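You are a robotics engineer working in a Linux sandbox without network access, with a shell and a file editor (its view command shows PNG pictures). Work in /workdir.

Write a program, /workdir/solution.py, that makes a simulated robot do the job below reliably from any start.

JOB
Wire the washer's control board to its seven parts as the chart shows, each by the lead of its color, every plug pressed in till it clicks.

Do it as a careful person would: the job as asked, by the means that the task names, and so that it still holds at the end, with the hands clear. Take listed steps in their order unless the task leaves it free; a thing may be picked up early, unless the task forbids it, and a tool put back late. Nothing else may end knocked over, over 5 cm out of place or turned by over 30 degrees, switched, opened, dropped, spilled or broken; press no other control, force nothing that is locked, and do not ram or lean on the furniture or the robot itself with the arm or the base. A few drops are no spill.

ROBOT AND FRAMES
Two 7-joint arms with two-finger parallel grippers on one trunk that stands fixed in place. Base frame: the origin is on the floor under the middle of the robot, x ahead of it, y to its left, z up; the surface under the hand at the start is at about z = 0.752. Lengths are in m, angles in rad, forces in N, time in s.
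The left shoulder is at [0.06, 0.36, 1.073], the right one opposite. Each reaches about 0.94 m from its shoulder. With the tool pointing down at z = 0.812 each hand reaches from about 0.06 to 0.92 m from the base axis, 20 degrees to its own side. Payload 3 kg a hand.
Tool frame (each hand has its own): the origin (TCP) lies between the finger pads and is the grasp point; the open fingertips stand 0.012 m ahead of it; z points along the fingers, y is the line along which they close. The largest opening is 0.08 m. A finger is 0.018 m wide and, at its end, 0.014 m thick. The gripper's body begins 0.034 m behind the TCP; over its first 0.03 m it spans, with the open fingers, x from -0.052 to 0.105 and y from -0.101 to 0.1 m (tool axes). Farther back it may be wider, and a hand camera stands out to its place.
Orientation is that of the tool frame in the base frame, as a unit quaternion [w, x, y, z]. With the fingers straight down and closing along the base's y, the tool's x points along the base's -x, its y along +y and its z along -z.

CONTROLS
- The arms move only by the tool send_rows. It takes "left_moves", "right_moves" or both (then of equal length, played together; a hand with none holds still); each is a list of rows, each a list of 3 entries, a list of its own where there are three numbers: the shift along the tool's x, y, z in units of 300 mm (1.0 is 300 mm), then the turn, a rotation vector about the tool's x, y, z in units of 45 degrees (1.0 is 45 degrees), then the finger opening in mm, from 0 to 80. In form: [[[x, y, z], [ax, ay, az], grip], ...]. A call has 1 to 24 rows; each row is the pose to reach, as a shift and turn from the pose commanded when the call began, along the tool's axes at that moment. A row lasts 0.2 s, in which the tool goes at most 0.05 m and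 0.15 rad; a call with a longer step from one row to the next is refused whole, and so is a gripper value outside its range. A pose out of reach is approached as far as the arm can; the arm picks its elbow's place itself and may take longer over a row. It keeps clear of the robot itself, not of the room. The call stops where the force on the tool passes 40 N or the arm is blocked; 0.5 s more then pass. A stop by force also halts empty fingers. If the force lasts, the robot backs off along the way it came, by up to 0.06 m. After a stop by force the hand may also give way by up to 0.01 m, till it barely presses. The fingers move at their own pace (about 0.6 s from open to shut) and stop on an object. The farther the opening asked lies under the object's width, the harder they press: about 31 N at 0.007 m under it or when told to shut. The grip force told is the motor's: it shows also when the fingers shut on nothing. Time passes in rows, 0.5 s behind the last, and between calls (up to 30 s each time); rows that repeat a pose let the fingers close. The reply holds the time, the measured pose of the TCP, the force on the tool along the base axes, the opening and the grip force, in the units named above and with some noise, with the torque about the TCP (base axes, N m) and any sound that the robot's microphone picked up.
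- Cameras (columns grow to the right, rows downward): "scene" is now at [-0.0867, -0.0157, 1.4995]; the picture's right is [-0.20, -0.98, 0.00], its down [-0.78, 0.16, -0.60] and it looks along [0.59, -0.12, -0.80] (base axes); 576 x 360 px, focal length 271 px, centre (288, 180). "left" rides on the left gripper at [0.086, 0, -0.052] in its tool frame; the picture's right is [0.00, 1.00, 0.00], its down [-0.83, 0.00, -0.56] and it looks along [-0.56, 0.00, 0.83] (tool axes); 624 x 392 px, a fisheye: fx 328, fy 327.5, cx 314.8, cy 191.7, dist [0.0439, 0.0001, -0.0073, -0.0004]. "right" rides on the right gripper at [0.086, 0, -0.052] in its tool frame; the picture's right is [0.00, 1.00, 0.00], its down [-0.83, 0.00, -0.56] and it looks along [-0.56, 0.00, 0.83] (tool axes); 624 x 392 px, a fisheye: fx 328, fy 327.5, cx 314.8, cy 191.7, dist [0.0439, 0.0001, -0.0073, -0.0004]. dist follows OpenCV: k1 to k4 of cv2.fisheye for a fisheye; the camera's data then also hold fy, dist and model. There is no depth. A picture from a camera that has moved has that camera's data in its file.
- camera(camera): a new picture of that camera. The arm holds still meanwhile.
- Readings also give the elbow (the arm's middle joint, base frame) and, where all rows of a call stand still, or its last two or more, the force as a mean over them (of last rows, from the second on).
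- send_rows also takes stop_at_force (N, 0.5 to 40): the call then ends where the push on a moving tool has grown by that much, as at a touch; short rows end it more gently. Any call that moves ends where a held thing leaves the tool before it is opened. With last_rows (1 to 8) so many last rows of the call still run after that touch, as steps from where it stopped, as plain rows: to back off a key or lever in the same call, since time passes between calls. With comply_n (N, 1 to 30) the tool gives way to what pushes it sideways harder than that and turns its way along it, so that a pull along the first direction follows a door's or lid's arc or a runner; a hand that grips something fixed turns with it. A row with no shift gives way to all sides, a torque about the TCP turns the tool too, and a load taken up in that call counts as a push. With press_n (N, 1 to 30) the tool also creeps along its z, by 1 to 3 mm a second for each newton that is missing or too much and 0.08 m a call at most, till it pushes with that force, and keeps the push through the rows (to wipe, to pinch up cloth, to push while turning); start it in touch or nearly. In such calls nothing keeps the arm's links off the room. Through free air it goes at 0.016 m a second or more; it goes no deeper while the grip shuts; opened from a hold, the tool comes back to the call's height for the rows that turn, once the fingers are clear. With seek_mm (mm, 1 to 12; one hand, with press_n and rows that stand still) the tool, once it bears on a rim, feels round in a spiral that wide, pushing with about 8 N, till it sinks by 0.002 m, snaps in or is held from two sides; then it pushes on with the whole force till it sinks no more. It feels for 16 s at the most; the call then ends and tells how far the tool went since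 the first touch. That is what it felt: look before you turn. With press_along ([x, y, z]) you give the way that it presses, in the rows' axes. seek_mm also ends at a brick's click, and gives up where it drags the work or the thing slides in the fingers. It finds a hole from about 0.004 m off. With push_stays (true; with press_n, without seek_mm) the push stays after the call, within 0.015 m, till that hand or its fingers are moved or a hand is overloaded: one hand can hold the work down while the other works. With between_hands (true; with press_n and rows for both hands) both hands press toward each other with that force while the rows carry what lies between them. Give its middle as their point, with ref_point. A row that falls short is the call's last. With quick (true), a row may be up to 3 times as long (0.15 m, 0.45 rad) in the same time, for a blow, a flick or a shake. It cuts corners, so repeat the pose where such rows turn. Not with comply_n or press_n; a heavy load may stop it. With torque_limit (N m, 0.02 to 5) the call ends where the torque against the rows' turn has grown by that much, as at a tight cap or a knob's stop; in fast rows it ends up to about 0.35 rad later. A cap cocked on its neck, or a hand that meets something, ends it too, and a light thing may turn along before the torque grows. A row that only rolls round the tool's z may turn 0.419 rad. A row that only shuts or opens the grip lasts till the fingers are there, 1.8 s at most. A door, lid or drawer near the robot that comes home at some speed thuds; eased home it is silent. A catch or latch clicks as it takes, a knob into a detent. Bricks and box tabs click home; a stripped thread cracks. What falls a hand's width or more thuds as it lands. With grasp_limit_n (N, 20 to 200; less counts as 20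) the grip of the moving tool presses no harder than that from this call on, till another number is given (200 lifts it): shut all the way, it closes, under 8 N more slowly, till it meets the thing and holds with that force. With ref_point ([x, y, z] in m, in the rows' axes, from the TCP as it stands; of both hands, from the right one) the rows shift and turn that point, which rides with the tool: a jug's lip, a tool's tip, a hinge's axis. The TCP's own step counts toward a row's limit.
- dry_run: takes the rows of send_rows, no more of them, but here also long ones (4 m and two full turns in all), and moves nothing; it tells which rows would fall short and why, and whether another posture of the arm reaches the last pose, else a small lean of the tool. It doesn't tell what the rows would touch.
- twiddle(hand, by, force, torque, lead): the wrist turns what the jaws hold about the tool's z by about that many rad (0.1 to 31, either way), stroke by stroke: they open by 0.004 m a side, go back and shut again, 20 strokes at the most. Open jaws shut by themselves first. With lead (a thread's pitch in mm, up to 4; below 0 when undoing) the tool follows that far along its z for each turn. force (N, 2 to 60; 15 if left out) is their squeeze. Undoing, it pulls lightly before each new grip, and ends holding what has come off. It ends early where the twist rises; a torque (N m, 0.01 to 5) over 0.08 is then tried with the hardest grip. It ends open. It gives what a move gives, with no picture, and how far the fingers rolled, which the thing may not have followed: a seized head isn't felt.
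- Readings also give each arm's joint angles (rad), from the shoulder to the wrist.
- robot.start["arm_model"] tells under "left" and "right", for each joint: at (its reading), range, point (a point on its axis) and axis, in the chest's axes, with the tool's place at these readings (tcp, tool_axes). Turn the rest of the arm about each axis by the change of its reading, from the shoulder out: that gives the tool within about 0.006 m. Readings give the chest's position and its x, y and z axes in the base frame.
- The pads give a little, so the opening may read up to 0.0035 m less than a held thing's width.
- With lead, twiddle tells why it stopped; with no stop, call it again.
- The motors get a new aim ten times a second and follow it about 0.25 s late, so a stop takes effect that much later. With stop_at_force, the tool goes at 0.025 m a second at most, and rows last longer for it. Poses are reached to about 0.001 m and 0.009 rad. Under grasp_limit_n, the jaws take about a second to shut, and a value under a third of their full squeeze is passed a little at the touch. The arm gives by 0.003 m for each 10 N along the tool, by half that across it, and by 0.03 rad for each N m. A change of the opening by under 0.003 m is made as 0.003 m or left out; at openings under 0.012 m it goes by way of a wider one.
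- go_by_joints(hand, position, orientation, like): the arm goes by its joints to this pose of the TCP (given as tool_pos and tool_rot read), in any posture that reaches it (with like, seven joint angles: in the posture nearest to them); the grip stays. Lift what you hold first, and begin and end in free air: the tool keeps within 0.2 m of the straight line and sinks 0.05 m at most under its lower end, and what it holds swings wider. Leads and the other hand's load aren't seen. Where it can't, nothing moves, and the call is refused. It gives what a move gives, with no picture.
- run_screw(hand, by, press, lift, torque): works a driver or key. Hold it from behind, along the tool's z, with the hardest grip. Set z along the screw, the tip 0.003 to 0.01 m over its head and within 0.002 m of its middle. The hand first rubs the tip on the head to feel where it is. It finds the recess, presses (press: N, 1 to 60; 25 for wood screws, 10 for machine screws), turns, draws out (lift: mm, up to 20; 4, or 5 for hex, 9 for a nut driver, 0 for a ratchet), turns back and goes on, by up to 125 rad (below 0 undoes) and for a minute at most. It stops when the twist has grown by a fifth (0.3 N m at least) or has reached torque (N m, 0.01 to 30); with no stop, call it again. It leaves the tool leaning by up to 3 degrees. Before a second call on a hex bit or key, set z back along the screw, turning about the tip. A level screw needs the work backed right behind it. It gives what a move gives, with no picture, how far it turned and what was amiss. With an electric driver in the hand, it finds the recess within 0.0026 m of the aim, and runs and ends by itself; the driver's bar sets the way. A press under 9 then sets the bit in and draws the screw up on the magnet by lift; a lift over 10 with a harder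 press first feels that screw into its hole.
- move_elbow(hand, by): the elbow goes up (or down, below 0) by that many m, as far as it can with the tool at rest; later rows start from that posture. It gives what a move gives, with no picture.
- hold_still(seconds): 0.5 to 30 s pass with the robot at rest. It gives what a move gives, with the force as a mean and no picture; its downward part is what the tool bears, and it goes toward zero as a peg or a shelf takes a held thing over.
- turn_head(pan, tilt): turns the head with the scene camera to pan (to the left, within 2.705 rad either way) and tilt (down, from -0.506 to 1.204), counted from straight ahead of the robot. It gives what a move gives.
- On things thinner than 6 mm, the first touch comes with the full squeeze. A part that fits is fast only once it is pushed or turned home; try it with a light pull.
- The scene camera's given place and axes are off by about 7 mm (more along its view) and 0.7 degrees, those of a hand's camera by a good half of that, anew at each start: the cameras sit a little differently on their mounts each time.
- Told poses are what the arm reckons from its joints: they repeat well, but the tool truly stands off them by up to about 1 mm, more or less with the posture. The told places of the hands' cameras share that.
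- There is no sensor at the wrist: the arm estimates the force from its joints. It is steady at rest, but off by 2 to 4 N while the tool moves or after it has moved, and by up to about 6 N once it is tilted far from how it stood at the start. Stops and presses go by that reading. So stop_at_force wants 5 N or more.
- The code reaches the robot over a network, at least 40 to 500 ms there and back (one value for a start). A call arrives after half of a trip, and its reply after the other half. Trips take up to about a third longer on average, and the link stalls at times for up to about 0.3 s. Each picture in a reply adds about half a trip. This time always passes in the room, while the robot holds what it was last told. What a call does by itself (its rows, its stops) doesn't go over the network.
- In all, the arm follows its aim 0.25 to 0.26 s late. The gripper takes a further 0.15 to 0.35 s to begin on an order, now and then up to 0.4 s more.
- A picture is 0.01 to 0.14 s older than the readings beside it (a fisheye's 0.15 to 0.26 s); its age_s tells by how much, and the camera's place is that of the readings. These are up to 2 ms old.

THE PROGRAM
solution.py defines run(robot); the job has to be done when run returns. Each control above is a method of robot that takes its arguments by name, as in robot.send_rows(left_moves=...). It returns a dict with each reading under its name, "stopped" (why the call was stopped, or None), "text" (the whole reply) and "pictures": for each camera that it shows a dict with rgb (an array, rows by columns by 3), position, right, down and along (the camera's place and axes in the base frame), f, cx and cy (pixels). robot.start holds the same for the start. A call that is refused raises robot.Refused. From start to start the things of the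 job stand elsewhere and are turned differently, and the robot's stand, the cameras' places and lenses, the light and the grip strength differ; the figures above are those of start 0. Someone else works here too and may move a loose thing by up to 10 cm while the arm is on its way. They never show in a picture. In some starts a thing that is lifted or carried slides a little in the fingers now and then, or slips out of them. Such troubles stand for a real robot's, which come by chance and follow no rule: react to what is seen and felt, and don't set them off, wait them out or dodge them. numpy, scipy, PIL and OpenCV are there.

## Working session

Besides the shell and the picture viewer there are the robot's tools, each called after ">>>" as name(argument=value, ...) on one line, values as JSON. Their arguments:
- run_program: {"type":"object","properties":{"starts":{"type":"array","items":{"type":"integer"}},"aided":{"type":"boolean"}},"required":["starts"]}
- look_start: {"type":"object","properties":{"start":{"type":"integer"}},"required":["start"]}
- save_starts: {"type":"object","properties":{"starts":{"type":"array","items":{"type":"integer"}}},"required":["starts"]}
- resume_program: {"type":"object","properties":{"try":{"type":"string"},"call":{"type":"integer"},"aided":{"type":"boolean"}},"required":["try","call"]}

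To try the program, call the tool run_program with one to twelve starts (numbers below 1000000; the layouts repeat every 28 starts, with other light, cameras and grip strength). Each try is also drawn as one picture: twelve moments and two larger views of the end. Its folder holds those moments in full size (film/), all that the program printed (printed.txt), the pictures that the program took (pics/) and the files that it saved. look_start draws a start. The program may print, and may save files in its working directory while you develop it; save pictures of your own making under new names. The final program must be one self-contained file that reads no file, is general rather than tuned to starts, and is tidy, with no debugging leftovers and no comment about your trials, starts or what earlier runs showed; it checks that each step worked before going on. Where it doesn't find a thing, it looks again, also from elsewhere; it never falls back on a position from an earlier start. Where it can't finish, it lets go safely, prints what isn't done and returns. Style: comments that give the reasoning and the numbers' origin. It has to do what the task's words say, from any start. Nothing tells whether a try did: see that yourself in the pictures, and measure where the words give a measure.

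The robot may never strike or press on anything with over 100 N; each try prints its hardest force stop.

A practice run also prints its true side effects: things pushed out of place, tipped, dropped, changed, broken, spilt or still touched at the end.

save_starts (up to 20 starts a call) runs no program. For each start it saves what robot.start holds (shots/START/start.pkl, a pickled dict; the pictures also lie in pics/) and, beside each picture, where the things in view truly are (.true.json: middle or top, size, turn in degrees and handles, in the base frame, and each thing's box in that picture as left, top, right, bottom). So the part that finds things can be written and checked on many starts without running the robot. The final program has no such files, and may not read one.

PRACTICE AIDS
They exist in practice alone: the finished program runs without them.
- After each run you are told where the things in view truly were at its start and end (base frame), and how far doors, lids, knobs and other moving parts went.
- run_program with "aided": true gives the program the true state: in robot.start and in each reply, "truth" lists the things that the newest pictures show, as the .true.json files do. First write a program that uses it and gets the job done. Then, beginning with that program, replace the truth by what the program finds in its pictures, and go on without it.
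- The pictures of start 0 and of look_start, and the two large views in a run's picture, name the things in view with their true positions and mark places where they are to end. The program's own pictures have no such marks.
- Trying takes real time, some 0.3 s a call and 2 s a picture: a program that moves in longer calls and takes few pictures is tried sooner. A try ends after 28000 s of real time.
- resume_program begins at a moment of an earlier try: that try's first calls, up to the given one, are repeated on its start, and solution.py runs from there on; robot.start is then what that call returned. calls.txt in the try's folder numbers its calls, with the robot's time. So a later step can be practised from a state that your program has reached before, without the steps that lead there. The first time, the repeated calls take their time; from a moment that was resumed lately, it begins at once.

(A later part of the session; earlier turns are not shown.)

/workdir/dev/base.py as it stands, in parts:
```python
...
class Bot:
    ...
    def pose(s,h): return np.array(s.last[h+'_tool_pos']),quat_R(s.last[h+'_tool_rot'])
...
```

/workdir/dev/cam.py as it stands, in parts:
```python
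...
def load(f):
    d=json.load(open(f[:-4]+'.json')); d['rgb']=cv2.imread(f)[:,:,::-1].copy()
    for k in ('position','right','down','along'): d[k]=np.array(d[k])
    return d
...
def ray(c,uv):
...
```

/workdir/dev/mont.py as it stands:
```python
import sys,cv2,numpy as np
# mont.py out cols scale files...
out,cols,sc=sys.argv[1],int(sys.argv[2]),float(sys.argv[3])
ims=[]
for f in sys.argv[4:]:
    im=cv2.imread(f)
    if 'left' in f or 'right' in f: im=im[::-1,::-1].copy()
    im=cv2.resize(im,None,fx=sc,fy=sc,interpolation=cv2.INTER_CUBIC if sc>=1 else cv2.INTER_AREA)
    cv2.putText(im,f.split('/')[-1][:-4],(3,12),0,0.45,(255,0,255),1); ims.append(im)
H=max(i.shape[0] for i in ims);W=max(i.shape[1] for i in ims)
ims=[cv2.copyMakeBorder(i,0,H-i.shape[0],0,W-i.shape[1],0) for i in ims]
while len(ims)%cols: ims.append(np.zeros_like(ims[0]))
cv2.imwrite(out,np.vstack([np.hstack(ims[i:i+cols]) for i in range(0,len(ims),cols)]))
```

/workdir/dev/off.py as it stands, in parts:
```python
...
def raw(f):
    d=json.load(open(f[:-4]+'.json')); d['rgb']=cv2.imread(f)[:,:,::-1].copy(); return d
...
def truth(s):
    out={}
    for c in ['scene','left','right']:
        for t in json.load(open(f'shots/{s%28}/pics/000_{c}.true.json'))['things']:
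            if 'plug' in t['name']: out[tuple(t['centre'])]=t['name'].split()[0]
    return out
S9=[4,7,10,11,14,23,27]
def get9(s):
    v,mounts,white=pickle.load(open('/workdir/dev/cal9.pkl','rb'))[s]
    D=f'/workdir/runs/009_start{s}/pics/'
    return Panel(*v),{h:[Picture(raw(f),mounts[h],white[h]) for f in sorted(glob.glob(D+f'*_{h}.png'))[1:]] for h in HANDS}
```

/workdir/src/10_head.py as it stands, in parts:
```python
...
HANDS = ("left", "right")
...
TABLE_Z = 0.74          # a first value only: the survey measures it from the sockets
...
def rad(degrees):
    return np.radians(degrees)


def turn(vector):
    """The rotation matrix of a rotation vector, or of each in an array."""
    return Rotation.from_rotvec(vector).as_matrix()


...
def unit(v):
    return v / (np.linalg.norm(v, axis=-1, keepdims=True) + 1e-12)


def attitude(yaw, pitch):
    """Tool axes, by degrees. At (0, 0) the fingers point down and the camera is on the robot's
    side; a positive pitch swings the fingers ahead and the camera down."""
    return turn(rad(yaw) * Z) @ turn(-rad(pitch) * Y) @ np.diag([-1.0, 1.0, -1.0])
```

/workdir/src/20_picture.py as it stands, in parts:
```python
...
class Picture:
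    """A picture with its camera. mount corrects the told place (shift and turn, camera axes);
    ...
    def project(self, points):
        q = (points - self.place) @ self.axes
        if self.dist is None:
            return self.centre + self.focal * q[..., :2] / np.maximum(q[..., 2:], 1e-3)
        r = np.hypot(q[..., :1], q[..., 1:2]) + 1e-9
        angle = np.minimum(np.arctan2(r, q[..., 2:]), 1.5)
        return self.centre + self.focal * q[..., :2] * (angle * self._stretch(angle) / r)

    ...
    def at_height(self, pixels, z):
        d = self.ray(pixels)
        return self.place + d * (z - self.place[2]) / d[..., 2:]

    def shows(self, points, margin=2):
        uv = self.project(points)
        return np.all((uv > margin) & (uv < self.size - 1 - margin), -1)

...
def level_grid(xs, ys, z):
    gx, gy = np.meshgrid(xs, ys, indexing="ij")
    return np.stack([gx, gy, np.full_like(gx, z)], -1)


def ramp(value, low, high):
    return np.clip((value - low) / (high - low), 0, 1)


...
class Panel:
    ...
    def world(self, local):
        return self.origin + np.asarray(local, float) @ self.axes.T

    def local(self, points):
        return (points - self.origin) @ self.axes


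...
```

View /workdir/v/a.png

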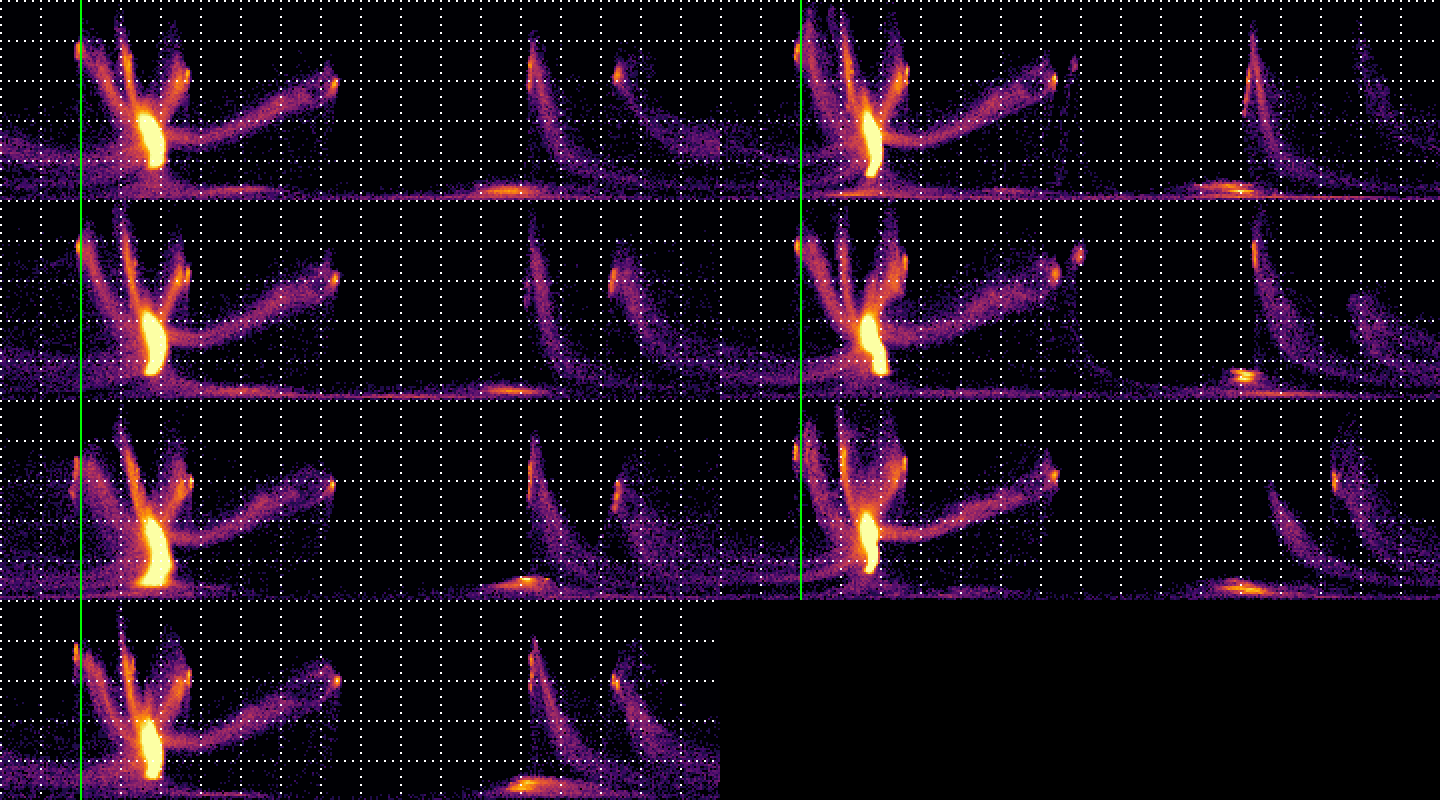

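```bash
cd /workdir && python3 - <<'E'
import cv2,numpy as np
def c(f,x,y,w=130,h=170):
    im=cv2.imread(f)[::-1,::-1]; return cv2.resize(im[y:y+h,x:x+w],None,fx=2.6,fy=2.6,interpolation=cv2.INTER_CUBIC)
cv2.imwrite('v/a.png',np.hstack([c('runs/006_start0/pics/002_right.png',240,0),c('runs/006_start0/pics/002_right.png',485,90),c('runs/008_start0/pics/009_right.png',240,0),c('runs/008_start0/pics/040_right.png',240,0)]))
E
python3 dev/mont.py v/b.png 2 1 runs/005_start0/pics/0{18,21,23,26}_right.png
```

```text
(no output)
```

View /workdir/v/a.png

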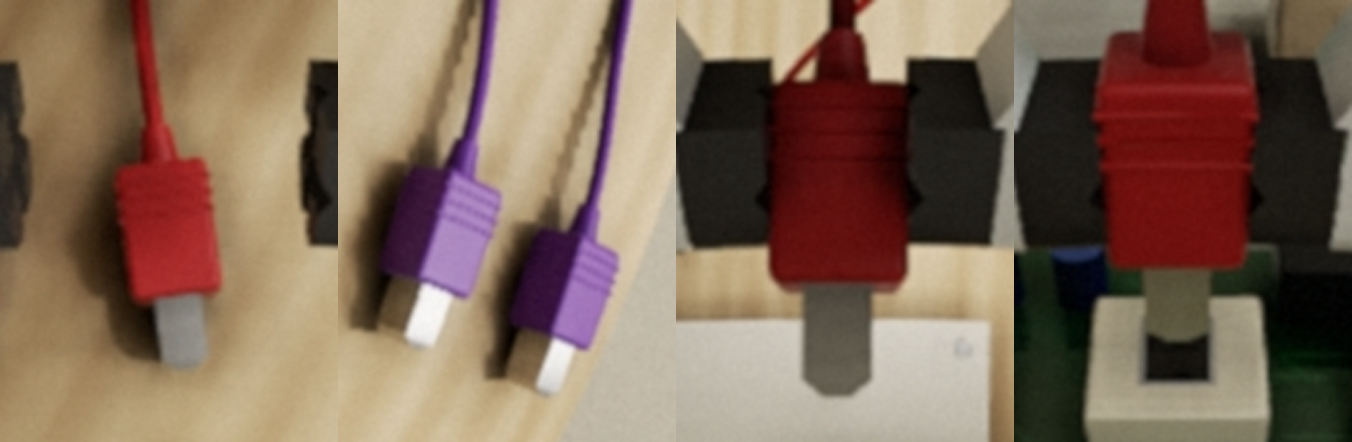

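View /workdir/v/b.png

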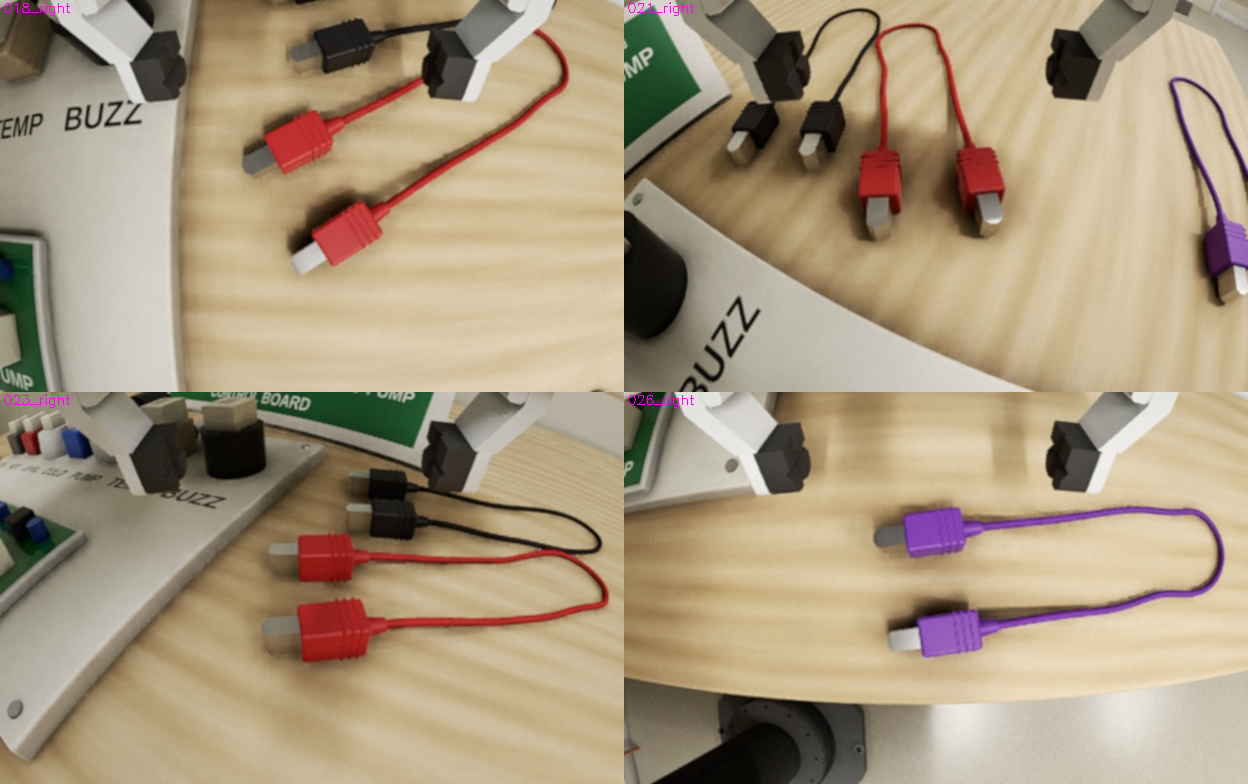

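```bash
cd /workdir && cat > src/30_colour.py <<'E'


# ---------------------------------------------------------------------------- colours

# Per colour: the hues (degrees) where it begins, is sure, is still sure and ends, and the
# saturations where it begins and is sure. The bounds lie halfway to the neighbours; the wooden
# top has a hue of 37 and a saturation up to 0.45, and the green of the board a hue of 139.
HUES = {"red": (-26, -14, 7, 14, 0.35, 0.6), "orange": (10, 16, 26, 32, 0.45, 0.65),
        "yellow": (42, 49, 62, 72, 0.3, 0.52), "green": (75, 110, 133, 146, 0.22, 0.48),
        "blue": (195, 210, 235, 247, 0.2, 0.5), "purple": (246, 258, 285, 320, 0.2, 0.48)}
COLOURS = list(HUES) + ["black"]


def likeness(picture, colour):
    """An image that is 1 where the picture has this colour and 0 where it has not."""
    hue, saturation, value = np.moveaxis(cv2.cvtColor(picture.rgb, cv2.COLOR_RGB2HSV), -1, 0)
    light = value / np.percentile(value, 80)        # the exposure changes from picture to picture
    if colour == "black":
        return ramp(light, 0.5, 0.22) * ramp(saturation * light, 0.16, 0.09)
    begin, sure, last, end, pale, full = HUES[colour]
    hue = (hue - begin) % 360 + begin
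    return ramp(hue, begin, sure) * ramp(hue, end, last) * ramp(saturation, pale, full) * ramp(light, 0.06, 0.14)
E
cat > dev/t7.py <<'E'
exec(open('dev/off.py').read())
# chart geometry: band corners + line ends from both cameras
def feats(p):
    hsv=cv2.cvtColor(p.rgb,cv2.COLOR_RGB2HSV)
    m=((abs(hsv[...,0]-140)<15)&(hsv[...,1]>.4)).astype('uint8')
    m=cv2.morphologyEx(m,cv2.MORPH_OPEN,np.ones((5,5)))
    m=cv2.morphologyEx(m,cv2.MORPH_CLOSE,np.ones((9,9)))
    n,lab,st,_=cv2.connectedComponentsWithStats(m); k=1+st[1:,4].argmax()
    ys,xs=np.nonzero(lab==k); P=np.c_[xs,ys]
    out=[P[(P@d).argmax()] for d in ([1,1],[-1,1],[1,-1],[-1,-1])]
    for c in ['purple','blue','red']:
        l=likeness(p,c)>.5; l[:int(ys.min())]=0
        ys2,xs2=np.nonzero(l); t=ys2.max(); out.append([xs2[ys2>=t-2].mean(),t])
    return np.array(out,float)
for s in S9:
    panel,pics=get9(s)
    a,b=pics['left'][5],pics['right'][5]
    fa,fb=feats(a),feats(b); pts=[]
    for u,v in zip(fa,fb):
        da,db=a.ray(u),b.ray(v); t=np.linalg.lstsq(np.c_[da,-db],b.place-a.place,rcond=None)[0]
        pts.append(panel.local((a.place+t[0]*da+b.place+t[1]*db)/2))
    pts=np.array(pts); ey=unit((pts[0]-pts[1]+pts[2]-pts[3])*[1,1,0]); ex=np.cross(ey,Z); o=(pts[0]+pts[1])/2*[1,1,0]
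    print(s,o[:2],np.degrees(np.arctan2(ex[1],ex[0])).round(),((pts-o)@np.c_[ex,ey,Z]*1000).round().astype(int).tolist())
E
python3 dev/t7.py
```

```text
4 [ 0.328  -0.0134] 0.0 [[0, 191, 70], [0, -191, 76], [-30, 191, 11], [-30, -192, 19], [65, 56, 186], [66, -1, 187], [63, 112, 186]]
7 [ 0.3298 -0.072 ] -15.0 [[-3, 194, 72], [3, -194, 69], [-23, 200, 5], [-29, -195, 10], [64, 59, 187], [63, 2, 187], [63, 115, 187]]
10 [0.3206 0.0411] -3.0 [[-1, 188, 80], [1, -188, 79], [-27, 192, 18], [-28, -190, 20], [64, 55, 191], [65, -1, 190], [65, 110, 191]]
11 [0.296  0.0819] -4.0 [[-1, 189, 75], [1, -189, 75], [-27, 195, 14], [-29, -190, 17], [67, 58, 187], [69, 3, 187], [67, 115, 186]]
14 [0.3082 0.0134] 2.0 [[1, 189, 74], [-1, -189, 77], [-31, 189, 20], [-30, -190, 20], [67, 55, 188], [68, -1, 187], [68, 111, 187]]
23 [0.352  0.0048] 0.0 [[1, 190, 77], [-1, -190, 73], [-28, 192, 19], [-26, -192, 10], [68, 57, 187], [65, 1, 189], [67, 113, 188]]
27 [0.3707 0.0398] 3.0 [[0, 189, 74], [0, -189, 76], [-23, 194, 13], [-22, -193, 14], [66, 56, 188], [68, 0, 188], [67, 113, 186]]
```

```bash
cd /workdir && cat > src/35_chart.py <<'E'


# ---------------------------------------------------------------------------- the chart

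def read_chart(picture):
    """Returns {colour: (board socket, part socket)} and the chart's frame, or None.

    The chart is a map of the panel: its green band is the board and its boxes are the parts,
    both in the panel's order. The band's upper edge is 0.382 m long and lies 0.075 m over the
    table; from it the sheet leans back by 30 degrees, and the lines are 0.13 m tall."""
    hue, saturation, _ = np.moveaxis(cv2.cvtColor(picture.rgb, cv2.COLOR_RGB2HSV), -1, 0)
    green = ((abs(hue - 140) < 15) & (saturation > 0.35)).astype(np.uint8)
    green = cv2.morphologyEx(cv2.morphologyEx(green, cv2.MORPH_CLOSE, np.ones((3, 3))), cv2.MORPH_OPEN, np.ones((4, 4)))
    count, labels, stats, _ = cv2.connectedComponentsWithStats(cv2.dilate(green, np.ones((5, 5))))
    maps = [likeness(picture, colour) for colour in COLOURS]
    for label in 1 + np.argsort(-stats[1:, cv2.CC_STAT_AREA])[:3]:
        band = picture.at_height(np.argwhere((labels == label) & (green > 0))[:, ::-1], TABLE_Z + 0.075)
        corners = band[(band @ np.array([X + Y, X - Y]).T).argmax(0)]
        if abs(np.linalg.norm(corners[0] - corners[1]) - 0.382) > 0.03:
            continue
        left = unit(corners[0] - corners[1])
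        up = np.cross(left, Z) * np.sin(rad(30)) + Z * np.cos(rad(30))
        rows = []
        for first, pitch, heights in ((0, 0.05, (0.008, 0.012, 0.016)), (7, 0.056, (0.11, 0.115, 0.12, 0.125))):
            across = pitch * (3 - np.arange(7))[:, None, None] + np.linspace(-0.018, 0.018, 37)
            windows = corners.mean(0) + across[..., None] * left + np.array(heights)[:, None, None] * up
            score = np.array([picture.at(windows, m).max(2).mean(1) for m in maps])
            _, slots = linear_sum_assignment(-score)
            if score[np.arange(7), slots].min() > 0.3:
                rows.append(first + slots)
        if len(rows) == 2:
            frame = Panel(*corners.mean(0)[:2], TABLE_Z, np.arctan2(-left[0], left[1]))
            return {colour: (int(rows[0][k]), int(rows[1][k])) for k, colour in enumerate(COLOURS)}, frame
    return None
E
cat > dev/t8.py <<'E'
exec(open('dev/off.py').read())
src=open('src/35_chart.py').read().replace("            if score[np","            print('  ',score[np.arange(7),slots].round(2),np.sort(score,1)[:,-2].round(2))\n            if score[np")
exec(src)
for s in S9:
    panel,pics=get9(s)
    for h in HANDS:
        r=read_chart(pics[h][5]); print(s,h,r and (list(r[0].values()),r[1].values))
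E
python3 dev/t8.py
```

```text
   [1.   0.62 1.   0.95 1.   1.   1.  ] [0.   0.   0.   0.   0.01 0.   0.  ]
   [1.   0.27 1.   0.93 1.   1.   0.92] [0.   0.   0.   0.   0.01 0.   0.  ]
4 left None
   [1.   0.92 1.   0.88 1.   1.   0.99] [0. 0. 0. 0. 0. 0. 0.]
   [0.97 0.46 0.97 0.94 1.   1.   0.68] [0. 0. 0. 0. 0. 0. 0.]
4 right ([(2, 8), (3, 12), (1, 7), (6, 11), (4, 10), (0, 9), (5, 13)], array([0.6809, 0.0353, 0.74  , 0.0197]))
   [1.   0.91 1.   1.   1.   1.   1.  ] [0. 0. 0. 0. 0. 0. 0.]
   [1.   0.42 1.   0.99 1.   1.   0.82] [0. 0. 0. 0. 0. 0. 0.]
7 left ([(2, 8), (3, 12), (1, 7), (6, 11), (4, 10), (0, 9), (5, 13)], array([ 0.9333, -0.0668,  0.74  , -0.2561]))
   [1.   0.   1.   0.65 0.99 1.   0.  ] [0.  0.  0.1 0.  0.  0.  0. ]
   [0.28 0.   0.81 0.   0.   0.   0.78] [0.   0.   0.   0.   0.   0.   0.39]
7 right None
   [1.   0.82 1.   1.   1.   1.   1.  ] [0.   0.   0.   0.   0.02 0.   0.  ]
   [1.   0.46 1.   1.   1.   1.   0.86] [0. 0. 0. 0. 0. 0. 0.]
10 left ([(2, 8), (3, 12), (1, 7), (6, 11), (4, 10), (0, 9), (5, 13)], array([ 0.7372,  0.0399,  0.74  , -0.0619]))
10 right None
   [1. 1. 1. 1. 1. 1. 0.] [0. 0. 0. 0. 0. 0. 0.]
   [0.83 0.   1.   0.18 0.73 0.75 0.01] [0.   0.   0.   0.   0.   0.   0.01]
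11 left None
11 right None
   [1.   0.57 1.   0.98 1.   1.   1.  ] [0. 0. 0. 0. 0. 0. 0.]
   [1.   0.47 1.   0.99 1.   1.   0.96] [0. 0. 0. 0. 0. 0. 0.]
14 left ([(2, 8), (3, 12), (1, 7), (6, 11), (4, 10), (0, 9), (5, 13)], array([ 0.7197, -0.0881,  0.74  ,  0.035 ]))
   [1.   1.   1.   0.97 1.   0.95 0.99] [0. 0. 0. 0. 0. 0. 0.]
   [0.99 0.13 0.9  0.87 1.   1.   0.58] [0. 0. 0. 0. 0. 0. 0.]
14 right None
   [1.   0.99 1.   0.99 1.   1.   1.  ] [0. 0. 0. 0. 0. 0. 0.]
   [1.   0.82 1.   0.96 1.   1.   0.97] [0. 0. 0. 0. 0. 0. 0.]
23 left ([(2, 8), (3, 12), (1, 7), (6, 11), (4, 10), (0, 9), (5, 13)], array([ 0.7585, -0.0402,  0.74  , -0.0088]))
   [1. 1. 1. 1. 1. 1. 0.] [0.   0.   0.   0.   0.04 0.   0.  ]
   [1.   0.   1.   0.11 0.75 0.78 0.  ] [0. 0. 0. 0. 0. 0. 0.]
23 right None
   [1.   0.98 1.   0.91 1.   1.   1.  ] [0. 0. 0. 0. 0. 0. 0.]
   [0.97 0.34 0.94 0.86 1.   1.   0.93] [0. 0. 0. 0. 0. 0. 0.]
27 left ([(2, 8), (3, 12), (1, 7), (6, 11), (4, 10), (0, 9), (5, 13)], array([ 0.78  , -0.1057,  0.74  ,  0.0606]))
   [1.   0.96 1.   0.92 1.   0.99 0.96] [0. 0. 0. 0. 0. 0. 0.]
   [1.   0.34 0.91 0.96 1.   1.   0.77] [0. 0. 0. 0. 0. 0. 0.]
27 right ([(2, 8), (3, 12), (1, 7), (6, 11), (4, 10), (0, 9), (5, 13)], array([ 0.7799, -0.1067,  0.74  ,  0.0706]))
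```

```bash
cd /workdir && cat >> src/10_head.py <<'E'


def search(score, start, spread, rounds=12, count=200):
    """The parameters with the best score, by drawing clouds that close in on their best tenth.
    score takes an array of parameter rows and the share of the rounds that is done."""
    random = np.random.default_rng(0)
    best, cloud = np.array(start, float), np.diag(np.square(spread))
    for k in range(rounds):
        tried = random.multivariate_normal(best, cloud, count)
        tried[0] = best
        top = tried[np.argsort(-score(tried, k / (rounds - 1)))[:count // 10]]
        best, cloud = top.mean(0), 0.75 * np.cov(top.T) + 0.35 * cloud
    return best
E
cat > src/30_colour.py <<'E'


# ---------------------------------------------------------------------------- colours

# Per colour: the hues (degrees) where it begins, is sure, is still sure and ends, and the
# saturations where it begins and is sure. The bounds lie halfway to the neighbours; the wooden
# top has a hue of 37 and a saturation up to 0.45. "board" is the green of the control board.
HUES = {"red": (-26, -14, 7, 14, 0.35, 0.6), "orange": (10, 16, 27, 33, 0.45, 0.65),
        "yellow": (42, 49, 62, 72, 0.3, 0.52), "green": (75, 110, 133, 146, 0.22, 0.48),
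        "blue": (195, 210, 235, 247, 0.2, 0.5), "purple": (246, 258, 285, 320, 0.2, 0.48),
        "board": (110, 130, 150, 170, 0.25, 0.45)}
COLOURS = ("red", "orange", "yellow", "green", "blue", "purple", "black")


def likeness(picture, colour, vivid=1.0):
    """An image that is 1 where the picture has this colour and 0 where it has not."""
    hue, saturation, value = np.moveaxis(cv2.cvtColor(picture.rgb, cv2.COLOR_RGB2HSV), -1, 0)
    light = value / np.percentile(value, 80)        # the exposure changes from picture to picture
    if colour == "black":
        return ramp(light / vivid, 0.5, 0.22) * ramp(saturation * light, 0.16, 0.09)
    begin, sure, last, end, pale, full = HUES[colour]
    hue = (hue - begin) % 360 + begin
    return (ramp(hue, begin, sure) * ramp(hue, end, last) * ramp(saturation * vivid, pale, full)
            * ramp(light, 0.06, 0.14))
E
cat > src/35_chart.py <<'E'


# ---------------------------------------------------------------------------- the chart

def read_chart(picture, panel):
    """Returns {colour: (board socket, part socket)} and the chart's frame, or None.

    The chart is a map of the panel: its green band is the board and its boxes are the parts,
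    both in the panel's order. The band measures 0.382 by 0.066 m and its upper edge lies
    0.075 m over the table; the sheet leans back by 30 degrees and its lines are 0.13 m tall."""
    def on_sheet(places, left, up):
        """Points of the sheet, for each place (x, y, yaw) of the band's upper edge."""
        local = np.stack([up * np.sin(rad(30)), left, 0.075 + up * np.cos(rad(30))], -1)
        return local @ turn(places[:, 2:] * Z).transpose(0, 2, 1) + np.insert(places[:, None, :2], 2, TABLE_Z, -1)

    left, up = (g.ravel() for g in np.meshgrid(np.arange(-0.225, 0.226, 0.01), np.arange(-0.085, 0.026, 0.01)))
    sign = np.where((abs(left) < 0.191) & (up < 0) & (up > -0.066), 1.0, -1.0)
    green = cv2.blur(likeness(picture, "board"), (7, 7))
    place = search(lambda places, _: picture.at(on_sheet(places, left, up), green) @ sign,
                   [*panel.world([0.33, 0, 0])[:2], 0], [0.05, 0.07, 0.25], 25)

    maps = [likeness(picture, colour, vivid=1.4) for colour in COLOURS]     # print is paler than plastic
    rows = []
    for pitch, heights in ((0.05, (0.008, 0.012, 0.016)), (0.056, (0.11, 0.115, 0.12, 0.125))):
        slot, up, across = np.meshgrid(pitch * (3 - np.arange(7)), heights, np.linspace(-0.018, 0.018, 37), indexing="ij")
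        windows = on_sheet(place[None], (slot + across).ravel(), up.ravel()).reshape(slot.shape + (3,))
        score = np.array([picture.at(windows, m).max(2).mean(1) for m in maps])
        _, slots = linear_sum_assignment(-score)
        if score[np.arange(7), slots].min() < 0.3:
            return None
        rows.append(slots)
    wiring = {colour: (int(rows[0][k]), 7 + int(rows[1][k])) for k, colour in enumerate(COLOURS)}
    return wiring, Panel(*place[:2], TABLE_Z, place[2])
E
cat > dev/t8.py <<'E'
exec(open('dev/off.py').read())
src=open('src/35_chart.py').read().replace("        if score[np","        print('  ',score[np.arange(7),slots].min().round(2),np.sort(score,1)[:,-2].max().round(2),end='')\n        if score[np")
exec(src)
for s in S9:
    panel,pics=get9(s)
    for h in HANDS:
        t=time.time();r=read_chart(pics[h][5],panel); print(' |',s,h,r and (list(r[0].values()),r[1].values),round(time.time()-t,2))
E
python3 dev/t8.py
```

```text
   0.82 0.13   0.74 0.12 | 4 left ([(2, 8), (3, 12), (1, 7), (6, 11), (4, 10), (0, 9), (5, 13)], array([0.685 , 0.0371, 0.74  , 0.0165])) 0.46
   1.0 0.0   0.98 0.0 | 4 right ([(2, 8), (3, 12), (1, 7), (6, 11), (4, 10), (0, 9), (5, 13)], array([0.6821, 0.0325, 0.74  , 0.0285])) 0.44
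   1.0 0.0   0.95 0.0 | 7 left ([(2, 8), (3, 12), (1, 7), (6, 11), (4, 10), (0, 9), (5, 13)], array([ 0.9335, -0.0668,  0.74  , -0.2608])) 0.36
   1.0 0.0   0.99 0.02 | 7 right ([(2, 8), (3, 12), (1, 7), (6, 11), (4, 10), (0, 9), (5, 13)], array([ 0.9349, -0.0711,  0.74  , -0.2651])) 0.33
   0.97 0.1   0.82 0.02 | 10 left ([(2, 8), (3, 12), (1, 7), (6, 11), (4, 10), (0, 9), (5, 13)], array([ 0.7371,  0.0362,  0.74  , -0.062 ])) 0.34
   1.0 0.06   1.0 0.15 | 10 right ([(2, 8), (3, 12), (1, 7), (6, 11), (4, 10), (0, 9), (5, 13)], array([ 0.7355,  0.0397,  0.74  , -0.0575])) 0.35
   1.0 0.01   1.0 0.0 | 11 left ([(2, 8), (3, 12), (1, 7), (6, 11), (4, 10), (0, 9), (5, 13)], array([ 0.8556, -0.0188,  0.74  , -0.0641])) 0.34
   1.0 0.01   1.0 0.0 | 11 right ([(2, 8), (3, 12), (1, 7), (6, 11), (4, 10), (0, 9), (5, 13)], array([ 0.8536, -0.0184,  0.74  , -0.0597])) 0.35
   0.9 0.02   0.95 0.0 | 14 left ([(2, 8), (3, 12), (1, 7), (6, 11), (4, 10), (0, 9), (5, 13)], array([ 0.7202, -0.0869,  0.74  ,  0.0299])) 0.36
   1.0 0.01   0.73 0.0 | 14 right ([(2, 8), (3, 12), (1, 7), (6, 11), (4, 10), (0, 9), (5, 13)], array([ 0.7185, -0.089 ,  0.74  ,  0.0395])) 0.38
   1.0 0.01   1.0 0.0 | 23 left ([(2, 8), (3, 12), (1, 7), (6, 11), (4, 10), (0, 9), (5, 13)], array([ 0.7599, -0.0416,  0.74  , -0.0144])) 0.31
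   1.0 0.11   1.0 0.14 | 23 right ([(2, 8), (3, 12), (1, 7), (6, 11), (4, 10), (0, 9), (5, 13)], array([ 0.762 , -0.0436,  0.74  , -0.0077])) 0.33
   1.0 0.04   0.98 0.0 | 27 left ([(2, 8), (3, 12), (1, 7), (6, 11), (4, 10), (0, 9), (5, 13)], array([ 0.7795, -0.1067,  0.74  ,  0.0634])) 0.35
   1.0 0.0   0.96 0.0 | 27 right ([(2, 8), (3, 12), (1, 7), (6, 11), (4, 10), (0, 9), (5, 13)], array([ 0.7824, -0.1086,  0.74  ,  0.0763])) 0.33
```

```bash
cd /workdir && cat > src/40_plug.py <<'E'


# ---------------------------------------------------------------------------- plugs

class Pose:
    """A place and axes in space; or many of them, stacked along the first index."""

    def __init__(self, place, axes):
        self.place, self.axes = np.asarray(place, float), np.asarray(axes, float)

    def __matmul__(self, inner):
        return Pose(self.place + (self.axes @ inner.place[..., None])[..., 0], self.axes @ inner.axes)

    def inverse(self):
        return Pose(-self.place @ self.axes, self.axes.T)

    def point(self, local):
        return self.place + np.asarray(local, float) @ self.axes.T

    def shifted(self, by):
        return Pose(self.place + by, self.axes)

    def first(self):
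        return Pose(self.place[0], self.axes[0])


def plug_edges():
    """Points along the coloured edges of a plug, as arrays: the point, the normals of the two
    faces that meet there, the radius of the rounding and the length that the point stands for."""
    rows, rounding = [], 0.0008
    half, middle = np.array([BODY, BODY, BODY_LENGTH]) / 2 - rounding, -Z * BODY_LENGTH / 2
    for a, b, along in ((X, Y, Z), (Y, Z, X), (Z, X, Y)):
        for n, m in ((a, b), (a, -b), (-a, b), (-a, -b)):
            rows += [(middle + (n + m + along * t) * half, n, m, rounding, along @ half / 2) for t in (-0.8, -0.3, 0.3, 0.8)]
    for n, m in ((X, Y), (X, -Y), (-X, Y), (-X, -Y)):       # the boot, and the cable's straight start
        rows += [(-Z * (BODY_LENGTH + back), n, m, radius, 0.004)
                 for back, radius in ((0.002, 0.003), (0.006, 0.0025), (0.011, 0.0017))]
    return [np.array(column) for column in zip(*rows)]


EDGES = plug_edges()


def outline_score(views, plugs, width):
    """For each of many plug poses: how well its outline has the colour inside and not outside,
    from 0 to 1. views are pairs of a picture and its likeness; width is the tolerance in m."""
    points, n, m, radius, length = EDGES
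    total = 0.0
    for picture, like in views:
        sight = ((picture.place - plugs.place)[:, None] @ plugs.axes) - points
        k, e = np.nonzero(((sight * n).sum(-1) > 0) != ((sight * m).sum(-1) > 0))      # on the outline
        distance = np.linalg.norm(sight[k, e], axis=-1)
        out = np.cross(np.cross(n, m)[e], sight[k, e]) / distance[:, None]
        weight = np.linalg.norm(out, axis=-1) * length[e]
        out = unit(out * np.sign((out * (n + m)[e]).sum(-1, keepdims=True)))
        # Under 1.5 pixels the lens's blur decides, not the tolerance.
        step = np.maximum(width, 1.5 * distance / picture.focal[0])
        offsets = radius[e, None] + np.array([-1, -0.4, 0.4, 1]) * step[:, None]
        offsets = np.where(radius[e, None] > 0.001, np.maximum(offsets, 0), offsets)   # stay within the thin boot
        local = points[e, None] + offsets[..., None] * out[:, None]
        contrast = picture.at(plugs.place[k, None] + local @ plugs.axes[k].transpose(0, 2, 1), like) @ [0.5, 0.5, -0.5, -0.5]
        total = total + np.bincount(k, weight * contrast) / np.bincount(k, weight)
    return total / len(views)


def fit_plug(views, poses, start, spread, trust=0.0):
    """The best of the poses(parameters) near start, as (pose, score, parameters). With trust,
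    parameters one spread from the start have to score that much better."""
    def score(values, done):
        penalty = trust * np.square((values - start) / spread).sum(-1)
        return outline_score(views, poses(values), 0.005 * 0.16 ** done) - penalty

    best = search(score, start, spread, 14, 150)[None]
    return poses(best).first(), outline_score(views, poses(best), 0.003)[0], best[0]


def lying(values):
    """Plugs flat on the table, by the body's middle (x, y) and the nose's heading."""
    axes = turn(values[:, 2:3] * Z) @ np.stack([Z, -Y, X], 1)
    return Pose(np.insert(values[:, :2], 2, TABLE_Z + BODY / 2, 1) + axes[..., 2] * BODY_LENGTH / 2, axes)


def hanging(values):
    """Plugs nose down, by the front face's middle, the roll and the lean about x and y."""
    return Pose(values[:, :3], turn(np.insert(values[:, 4:], 2, 0, 1)) @ turn(values[:, 3:4] * Z) @ attitude(0, 0))


def gripped(values):
    """Plugs between the pads, in the tool frame: x and z of the front face, and the slant."""
    return Pose(np.insert(values[:, :2], 1, 0, 1), turn(values[:, 2:] * Y))


def lying_plugs(picture, colour, xs, ys):
    """The plugs of this colour that lie within the grid xs, ys (1 mm apart), best first."""
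    like, grid = likeness(picture, colour), level_grid(xs, ys, TABLE_Z + 0.01)
    seen = picture.at(grid, like) * picture.shows(grid)
    # A body fills a 13 mm square, which no cable does, and leaves most of a 41 mm square free.
    blobs = cv2.blur(seen, (13, 13)) - np.maximum(cv2.blur(seen, (41, 41)) - 0.3, 0) * 2
    found = []
    for _ in range(6):
        i, j = np.unravel_index(blobs.argmax(), blobs.shape)
        if blobs[i, j] < 0.55:
            break
        near = np.s_[max(i - 14, 0):i + 15, max(j - 14, 0):j + 15]
        x, y, _ = np.average(grid[near].reshape(-1, 3), 0, np.maximum(blobs[near] - 0.5, 0).ravel())
        blobs[near] = 0
        headings = np.array([[x, y, a] for a in rad(np.arange(0, 360, 10))])
        start = headings[outline_score([(picture, like)], lying(headings), 0.004).argmax()]
        fits = [fit_plug([(picture, like)], lying, start + [0, 0, flip], [0.002, 0.002, 0.15]) for flip in (0, np.pi)]
        _, score, values = max(fits, key=lambda fit: fit[1])
        if score > 0.4 and all(np.linalg.norm(values[:2] - other[:2]) > 0.012 for _, other in found):
            found.append((score, values))
    return sorted(found, key=lambda plug: -plug[0])
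E
cat >> dev/off.py <<'E'
def draw(im,pic,pose,sc=1,col=(0,255,255)):
    "im: BGR image scaled by sc, unflipped"
    def box(hx,hy,z0,z1):
        C=np.array([[x,y,z] for x in(-hx,hx) for y in(-hy,hy) for z in(z0,z1)])
        uv=(pic.project(pose.point(C))+.5)*sc-.5
        for i in range(8):
            for b in(1,2,4):
                if not i&b: cv2.line(im,tuple((uv[i]*16).astype(int).tolist()),tuple((uv[i|b]*16).astype(int).tolist()),col,1,cv2.LINE_AA,4)
    box(BODY/2,BODY/2,-BODY_LENGTH,0); box(NOSE_WIDE/2,NOSE_NARROW/2,0,NOSE_LENGTH); box(0,0,-BODY_LENGTH-.008,-BODY_LENGTH)
def crop(pic,pose,size=220,metres=0.07,extra=()):
    c=pose.point([0,0,-.008]); uv=pic.project(c); px=metres*pic.focal[0]/np.linalg.norm(c-pic.place); sc=size/px
    im=cv2.resize(pic.data['rgb'][:,:,::-1].copy(),None,fx=sc,fy=sc,interpolation=cv2.INTER_CUBIC)
    draw(im,pic,pose,sc)
    for e in extra: draw(im,pic,e,sc,(255,0,255))
    return cv2.getRectSubPix(im,(size,size),tuple((uv*sc).tolist()))[::-1,::-1].copy()
def sheet(ims,cols,f='/workdir/v/a.png'):
    ims=list(ims)
    while len(ims)%cols: ims.append(np.zeros_like(ims[0]))
    cv2.imwrite(f,np.vstack([np.hstack(ims[i:i+cols]) for i in range(0,len(ims),cols)]))
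E
cat > dev/t9.py <<'E'
exec(open('dev/off.py').read())
for s in S9:
    panel,pics=get9(s); T=truth(s); t=time.time(); line=''
    for h in HANDS:
        for c in COLOURS:
            ys=np.arange(.0,.62,.001)*SIDE[h]+panel.origin[1]
            for sc,v in lying_plugs(pics[h][6],c,np.arange(.15,1,.001),ys):
                P=lying(v[None]).first(); cen=P.point([0,0,-.0045]); l=panel.local(cen)
                if -.045<l[0]<.45 and abs(l[1])<.225: line+=f' [{c} panel {sc:.2f}]'; continue
                d=[(cen-k) for k in T if T[k]==c]; d=min(d,key=np.linalg.norm) if d else None
                line+=f' {c[:3]}{sc:.2f}'+(f'({d@P.axes[:,2]*1000:.1f},{d@P.axes[:,1]*1000:.1f})' if d is not None else '')
    print(s,round(time.time()-t),line)
E
python3 dev/t9.py
```

```text
4 9  [red panel 0.43] ora0.71 ora0.69 yel0.82(0.7,0.1) yel0.76(0.4,-0.0) gre0.80(0.3,0.9) gre0.79(0.5,-0.3) blu0.85(0.7,0.5) blu0.84(0.6,0.3) [blue panel 0.43] [purple panel 0.44] [black panel 0.44] red0.87(-0.9,0.4) red0.83(-0.0,-0.2) [blue panel 0.40] pur0.81(-0.5,-0.5) pur0.75(0.4,-0.6) bla0.78 bla0.71 [black panel 0.44] [black panel 0.44]
7 8  [red panel 0.42] [red panel 0.41] ora0.69 ora0.66 yel0.78(-0.9,-0.3) yel0.74(-1.2,0.4) gre0.79(-1.8,0.8) gre0.79(-2.1,1.8) blu0.82(-0.2,1.1) blu0.82(-0.6,0.9) red0.88(-1.2,-0.3) red0.87(-1.5,-0.6) [green panel 0.43] [blue panel 0.45] [blue panel 0.42] [blue panel 0.40] pur0.83(-1.9,-0.0) pur0.83(-1.3,0.4) bla0.88 bla0.84 [black panel 0.58] [black panel 0.50] [black panel 0.49] [black panel 0.45]
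10 9  [red panel 0.43] [red panel 0.41] ora0.68 ora0.66 yel0.77(-0.4,-1.3) yel0.76(-0.7,-0.0) [yellow panel 0.44] gre0.81(1.2,-0.3) gre0.79(1.2,-1.1) blu0.83(-0.8,1.2) blu0.78(-1.2,1.3) [blue panel 0.45] [blue panel 0.41] [purple panel 0.53] red0.87(-0.5,0.6) red0.86(-0.7,-0.1) [blue panel 0.47] [blue panel 0.44] [blue panel 0.41] pur0.88(0.7,-0.3) pur0.83(0.1,-0.5) bla0.83 bla0.82 [black panel 0.49]
11 10  [red panel 0.46] [red panel 0.43] ora0.65 ora0.62 yel0.79(1.9,-0.3) yel0.74(1.9,-0.2) [yellow panel 0.51] gre0.82(-0.1,0.1) gre0.78(-0.1,0.0) blu0.84(1.2,0.8) blu0.82(1.1,0.5) [blue panel 0.40] [purple panel 0.57] [black panel 0.56] red0.86(-0.5,-0.3) red0.84(-0.2,-0.5) [green panel 0.45] [green panel 0.42] [green panel 0.41] [blue panel 0.43] pur0.83(-1.0,-0.8) pur0.82(-1.0,-0.6) bla0.74 bla0.70 [black panel 0.47] [black panel 0.45]
14 8  [red panel 0.40] ora0.60 ora0.59 yel0.78(-0.2,-0.6) yel0.78(-0.1,0.0) gre0.77(-0.1,0.4) gre0.76(0.1,-0.3) [green panel 0.40] blu0.82(-0.1,1.2) blu0.80(-0.1,0.8) [blue panel 0.41] [purple panel 0.44] [black panel 0.56] red0.83(-1.1,-0.0) red0.78(-1.1,-0.3) [green panel 0.50] [blue panel 0.43] [blue panel 0.42] pur0.84(-1.1,0.1) pur0.79(-0.9,-0.5) bla0.57 bla0.57 [black panel 0.52] [black panel 0.46] [black panel 0.42]
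23 9  ora0.54 ora0.53 yel0.72(0.5,-1.1) yel0.70(0.2,-1.7) [yellow panel 0.44] gre0.78(-1.0,-0.7) gre0.76(-1.5,-1.3) blu0.79(-1.1,-0.8) blu0.73(-1.5,-0.2) [blue panel 0.42] [purple panel 0.45] [black panel 0.56] red0.86(-0.4,0.5) red0.86(-0.3,0.7) [blue panel 0.44] [blue panel 0.44] [blue panel 0.41] pur0.84(-0.4,-0.0) pur0.77(-0.5,-0.1) bla0.83 bla0.83 [black panel 0.53] [black panel 0.51]
27 7  [red panel 0.42] [red panel 0.40] ora0.68 ora0.58 yel0.78(-1.1,-0.1) yel0.76(-0.6,0.0) gre0.76(-1.3,1.8) gre0.73(-1.7,2.9) blu0.86(0.8,0.9) blu0.81(1.2,1.3) red0.87(0.6,0.8) red0.86(1.1,0.8) [blue panel 0.45] [blue panel 0.41] pur0.86(-0.3,-0.3) pur0.83(-0.9,0.1) bla0.79 bla0.76 [black panel 0.46] [black panel 0.45]
```

```bash
cd /workdir && cat >> dev/off.py <<'E'
def tool_of(pic):
    st=pickle.load(open('/workdir/shots/0/start.pkl','rb')); q=st['right_tool_rot']
    T=Pose(st['right_tool_pos'],Rotation.from_quat(np.roll(q,-1)).as_matrix()); C=Pose(*Picture(st['pictures']['right']).told)
    return Pose(*pic.told)@(C.inverse()@T)
E
cat > dev/t10.py <<'E'
exec(open('dev/off.py').read())
M=np.array([-.00151,-.00158,.00178,-.01062,-.00043,.00536]); W=np.array([1.04,1.01,.95])
ims=[]
for f,st in [('008_start0/pics/009',[.0062,.0167,rad(45)]),('006_start0/pics/012',[.0062,.0167,rad(45)]),('006_start0/pics/036',[.0062,.0167,rad(45)]),('008_start0/pics/033',[0,.014,0]),('008_start0/pics/040',[0,.014,0]),('008_start0/pics/058',[0,.014,0])]:
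    p=Picture(raw(f'runs/{f}_right.png'),M,W); T=tool_of(p); v=[(p,likeness(p,'red'))]
    t=time.time();P,sc,val=fit_plug(v,lambda x:T@gripped(x),np.array(st),np.array([.004,.004,.2]))
    print(f,round(sc,2),val[:2]*1000,np.degrees(val[2]),time.time()-t); ims.append(crop(p,P,260,.06))
sheet(ims,6)
E
python3 dev/t10.py
```

```text
008_start0/pics/009 0.91 [ 5.376  17.0955] 42.454951447821806 0.21100473403930664
006_start0/pics/012 0.95 [ 3.5958 14.5841] 35.7502295824891 0.12921881675720215
006_start0/pics/036 0.84 [ 4.3126 12.4331] 47.49986730291398 0.12924981117248535
008_start0/pics/033 0.91 [ 4.753  11.3003] 13.54656315245929 0.1448986530303955
008_start0/pics/040 0.91 [ 5.5367 10.9019] 14.960362117645895 0.07030487060546875
008_start0/pics/058 0.92 [ 5.1477 10.8412] 13.495748748819642 0.07058501243591309
```

View /workdir/v/a.png

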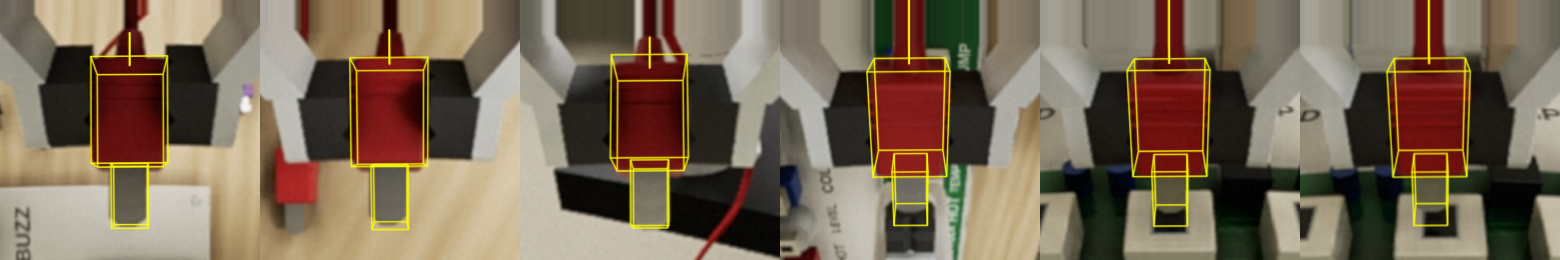

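```bash
cd /workdir && cat > dev/t11.py <<'E'
exec(open('dev/off.py').read())
M=np.array([-.00151,-.00158,.00178,-.01062,-.00043,.00536]); W=np.array([1.04,1.01,.95])
ps=[Picture(raw(f'runs/005_start0/pics/{n}_right.png'),M,W) for n in('018','021','023')]
v=[(p,likeness(p,'red')) for p in ps]
r=lying_plugs(ps[0],'red',np.arange(.4,.7,.001),np.arange(-.5,-.3,.001)); print(r)
ims=[]
for sc,val in r[:2]:
    for p,l in v:
        P,s,x=fit_plug([(p,l)],lying,val,np.array([.002,.002,.05])); print(s,x)
        # rectify on a plane through the axis facing the camera
        for n,off in ((P.axes[:,0],.008),(P.axes[:,0],.0055)):
            pass
        ims.append(crop(p,P,440,.055))
sheet(ims,3)
E
python3 dev/t11.py
```

```text
[(np.float64(0.9409369389564983), array([ 0.5478, -0.3788,  2.0505])), (np.float64(0.8829852536331823), array([ 0.5105, -0.3977,  2.1176]))]
0.9408542477351496 [ 0.5478 -0.3788  2.0505]
0.7086255692863247 [ 0.5479 -0.3796  2.0474]
0.9344206866300141 [ 0.5478 -0.3786  2.0649]
0.8838825356157601 [ 0.5106 -0.3977  2.117 ]
0.68792522691182 [ 0.5103 -0.398   2.1189]
0.9445389820832677 [ 0.5107 -0.3975  2.1336]
```

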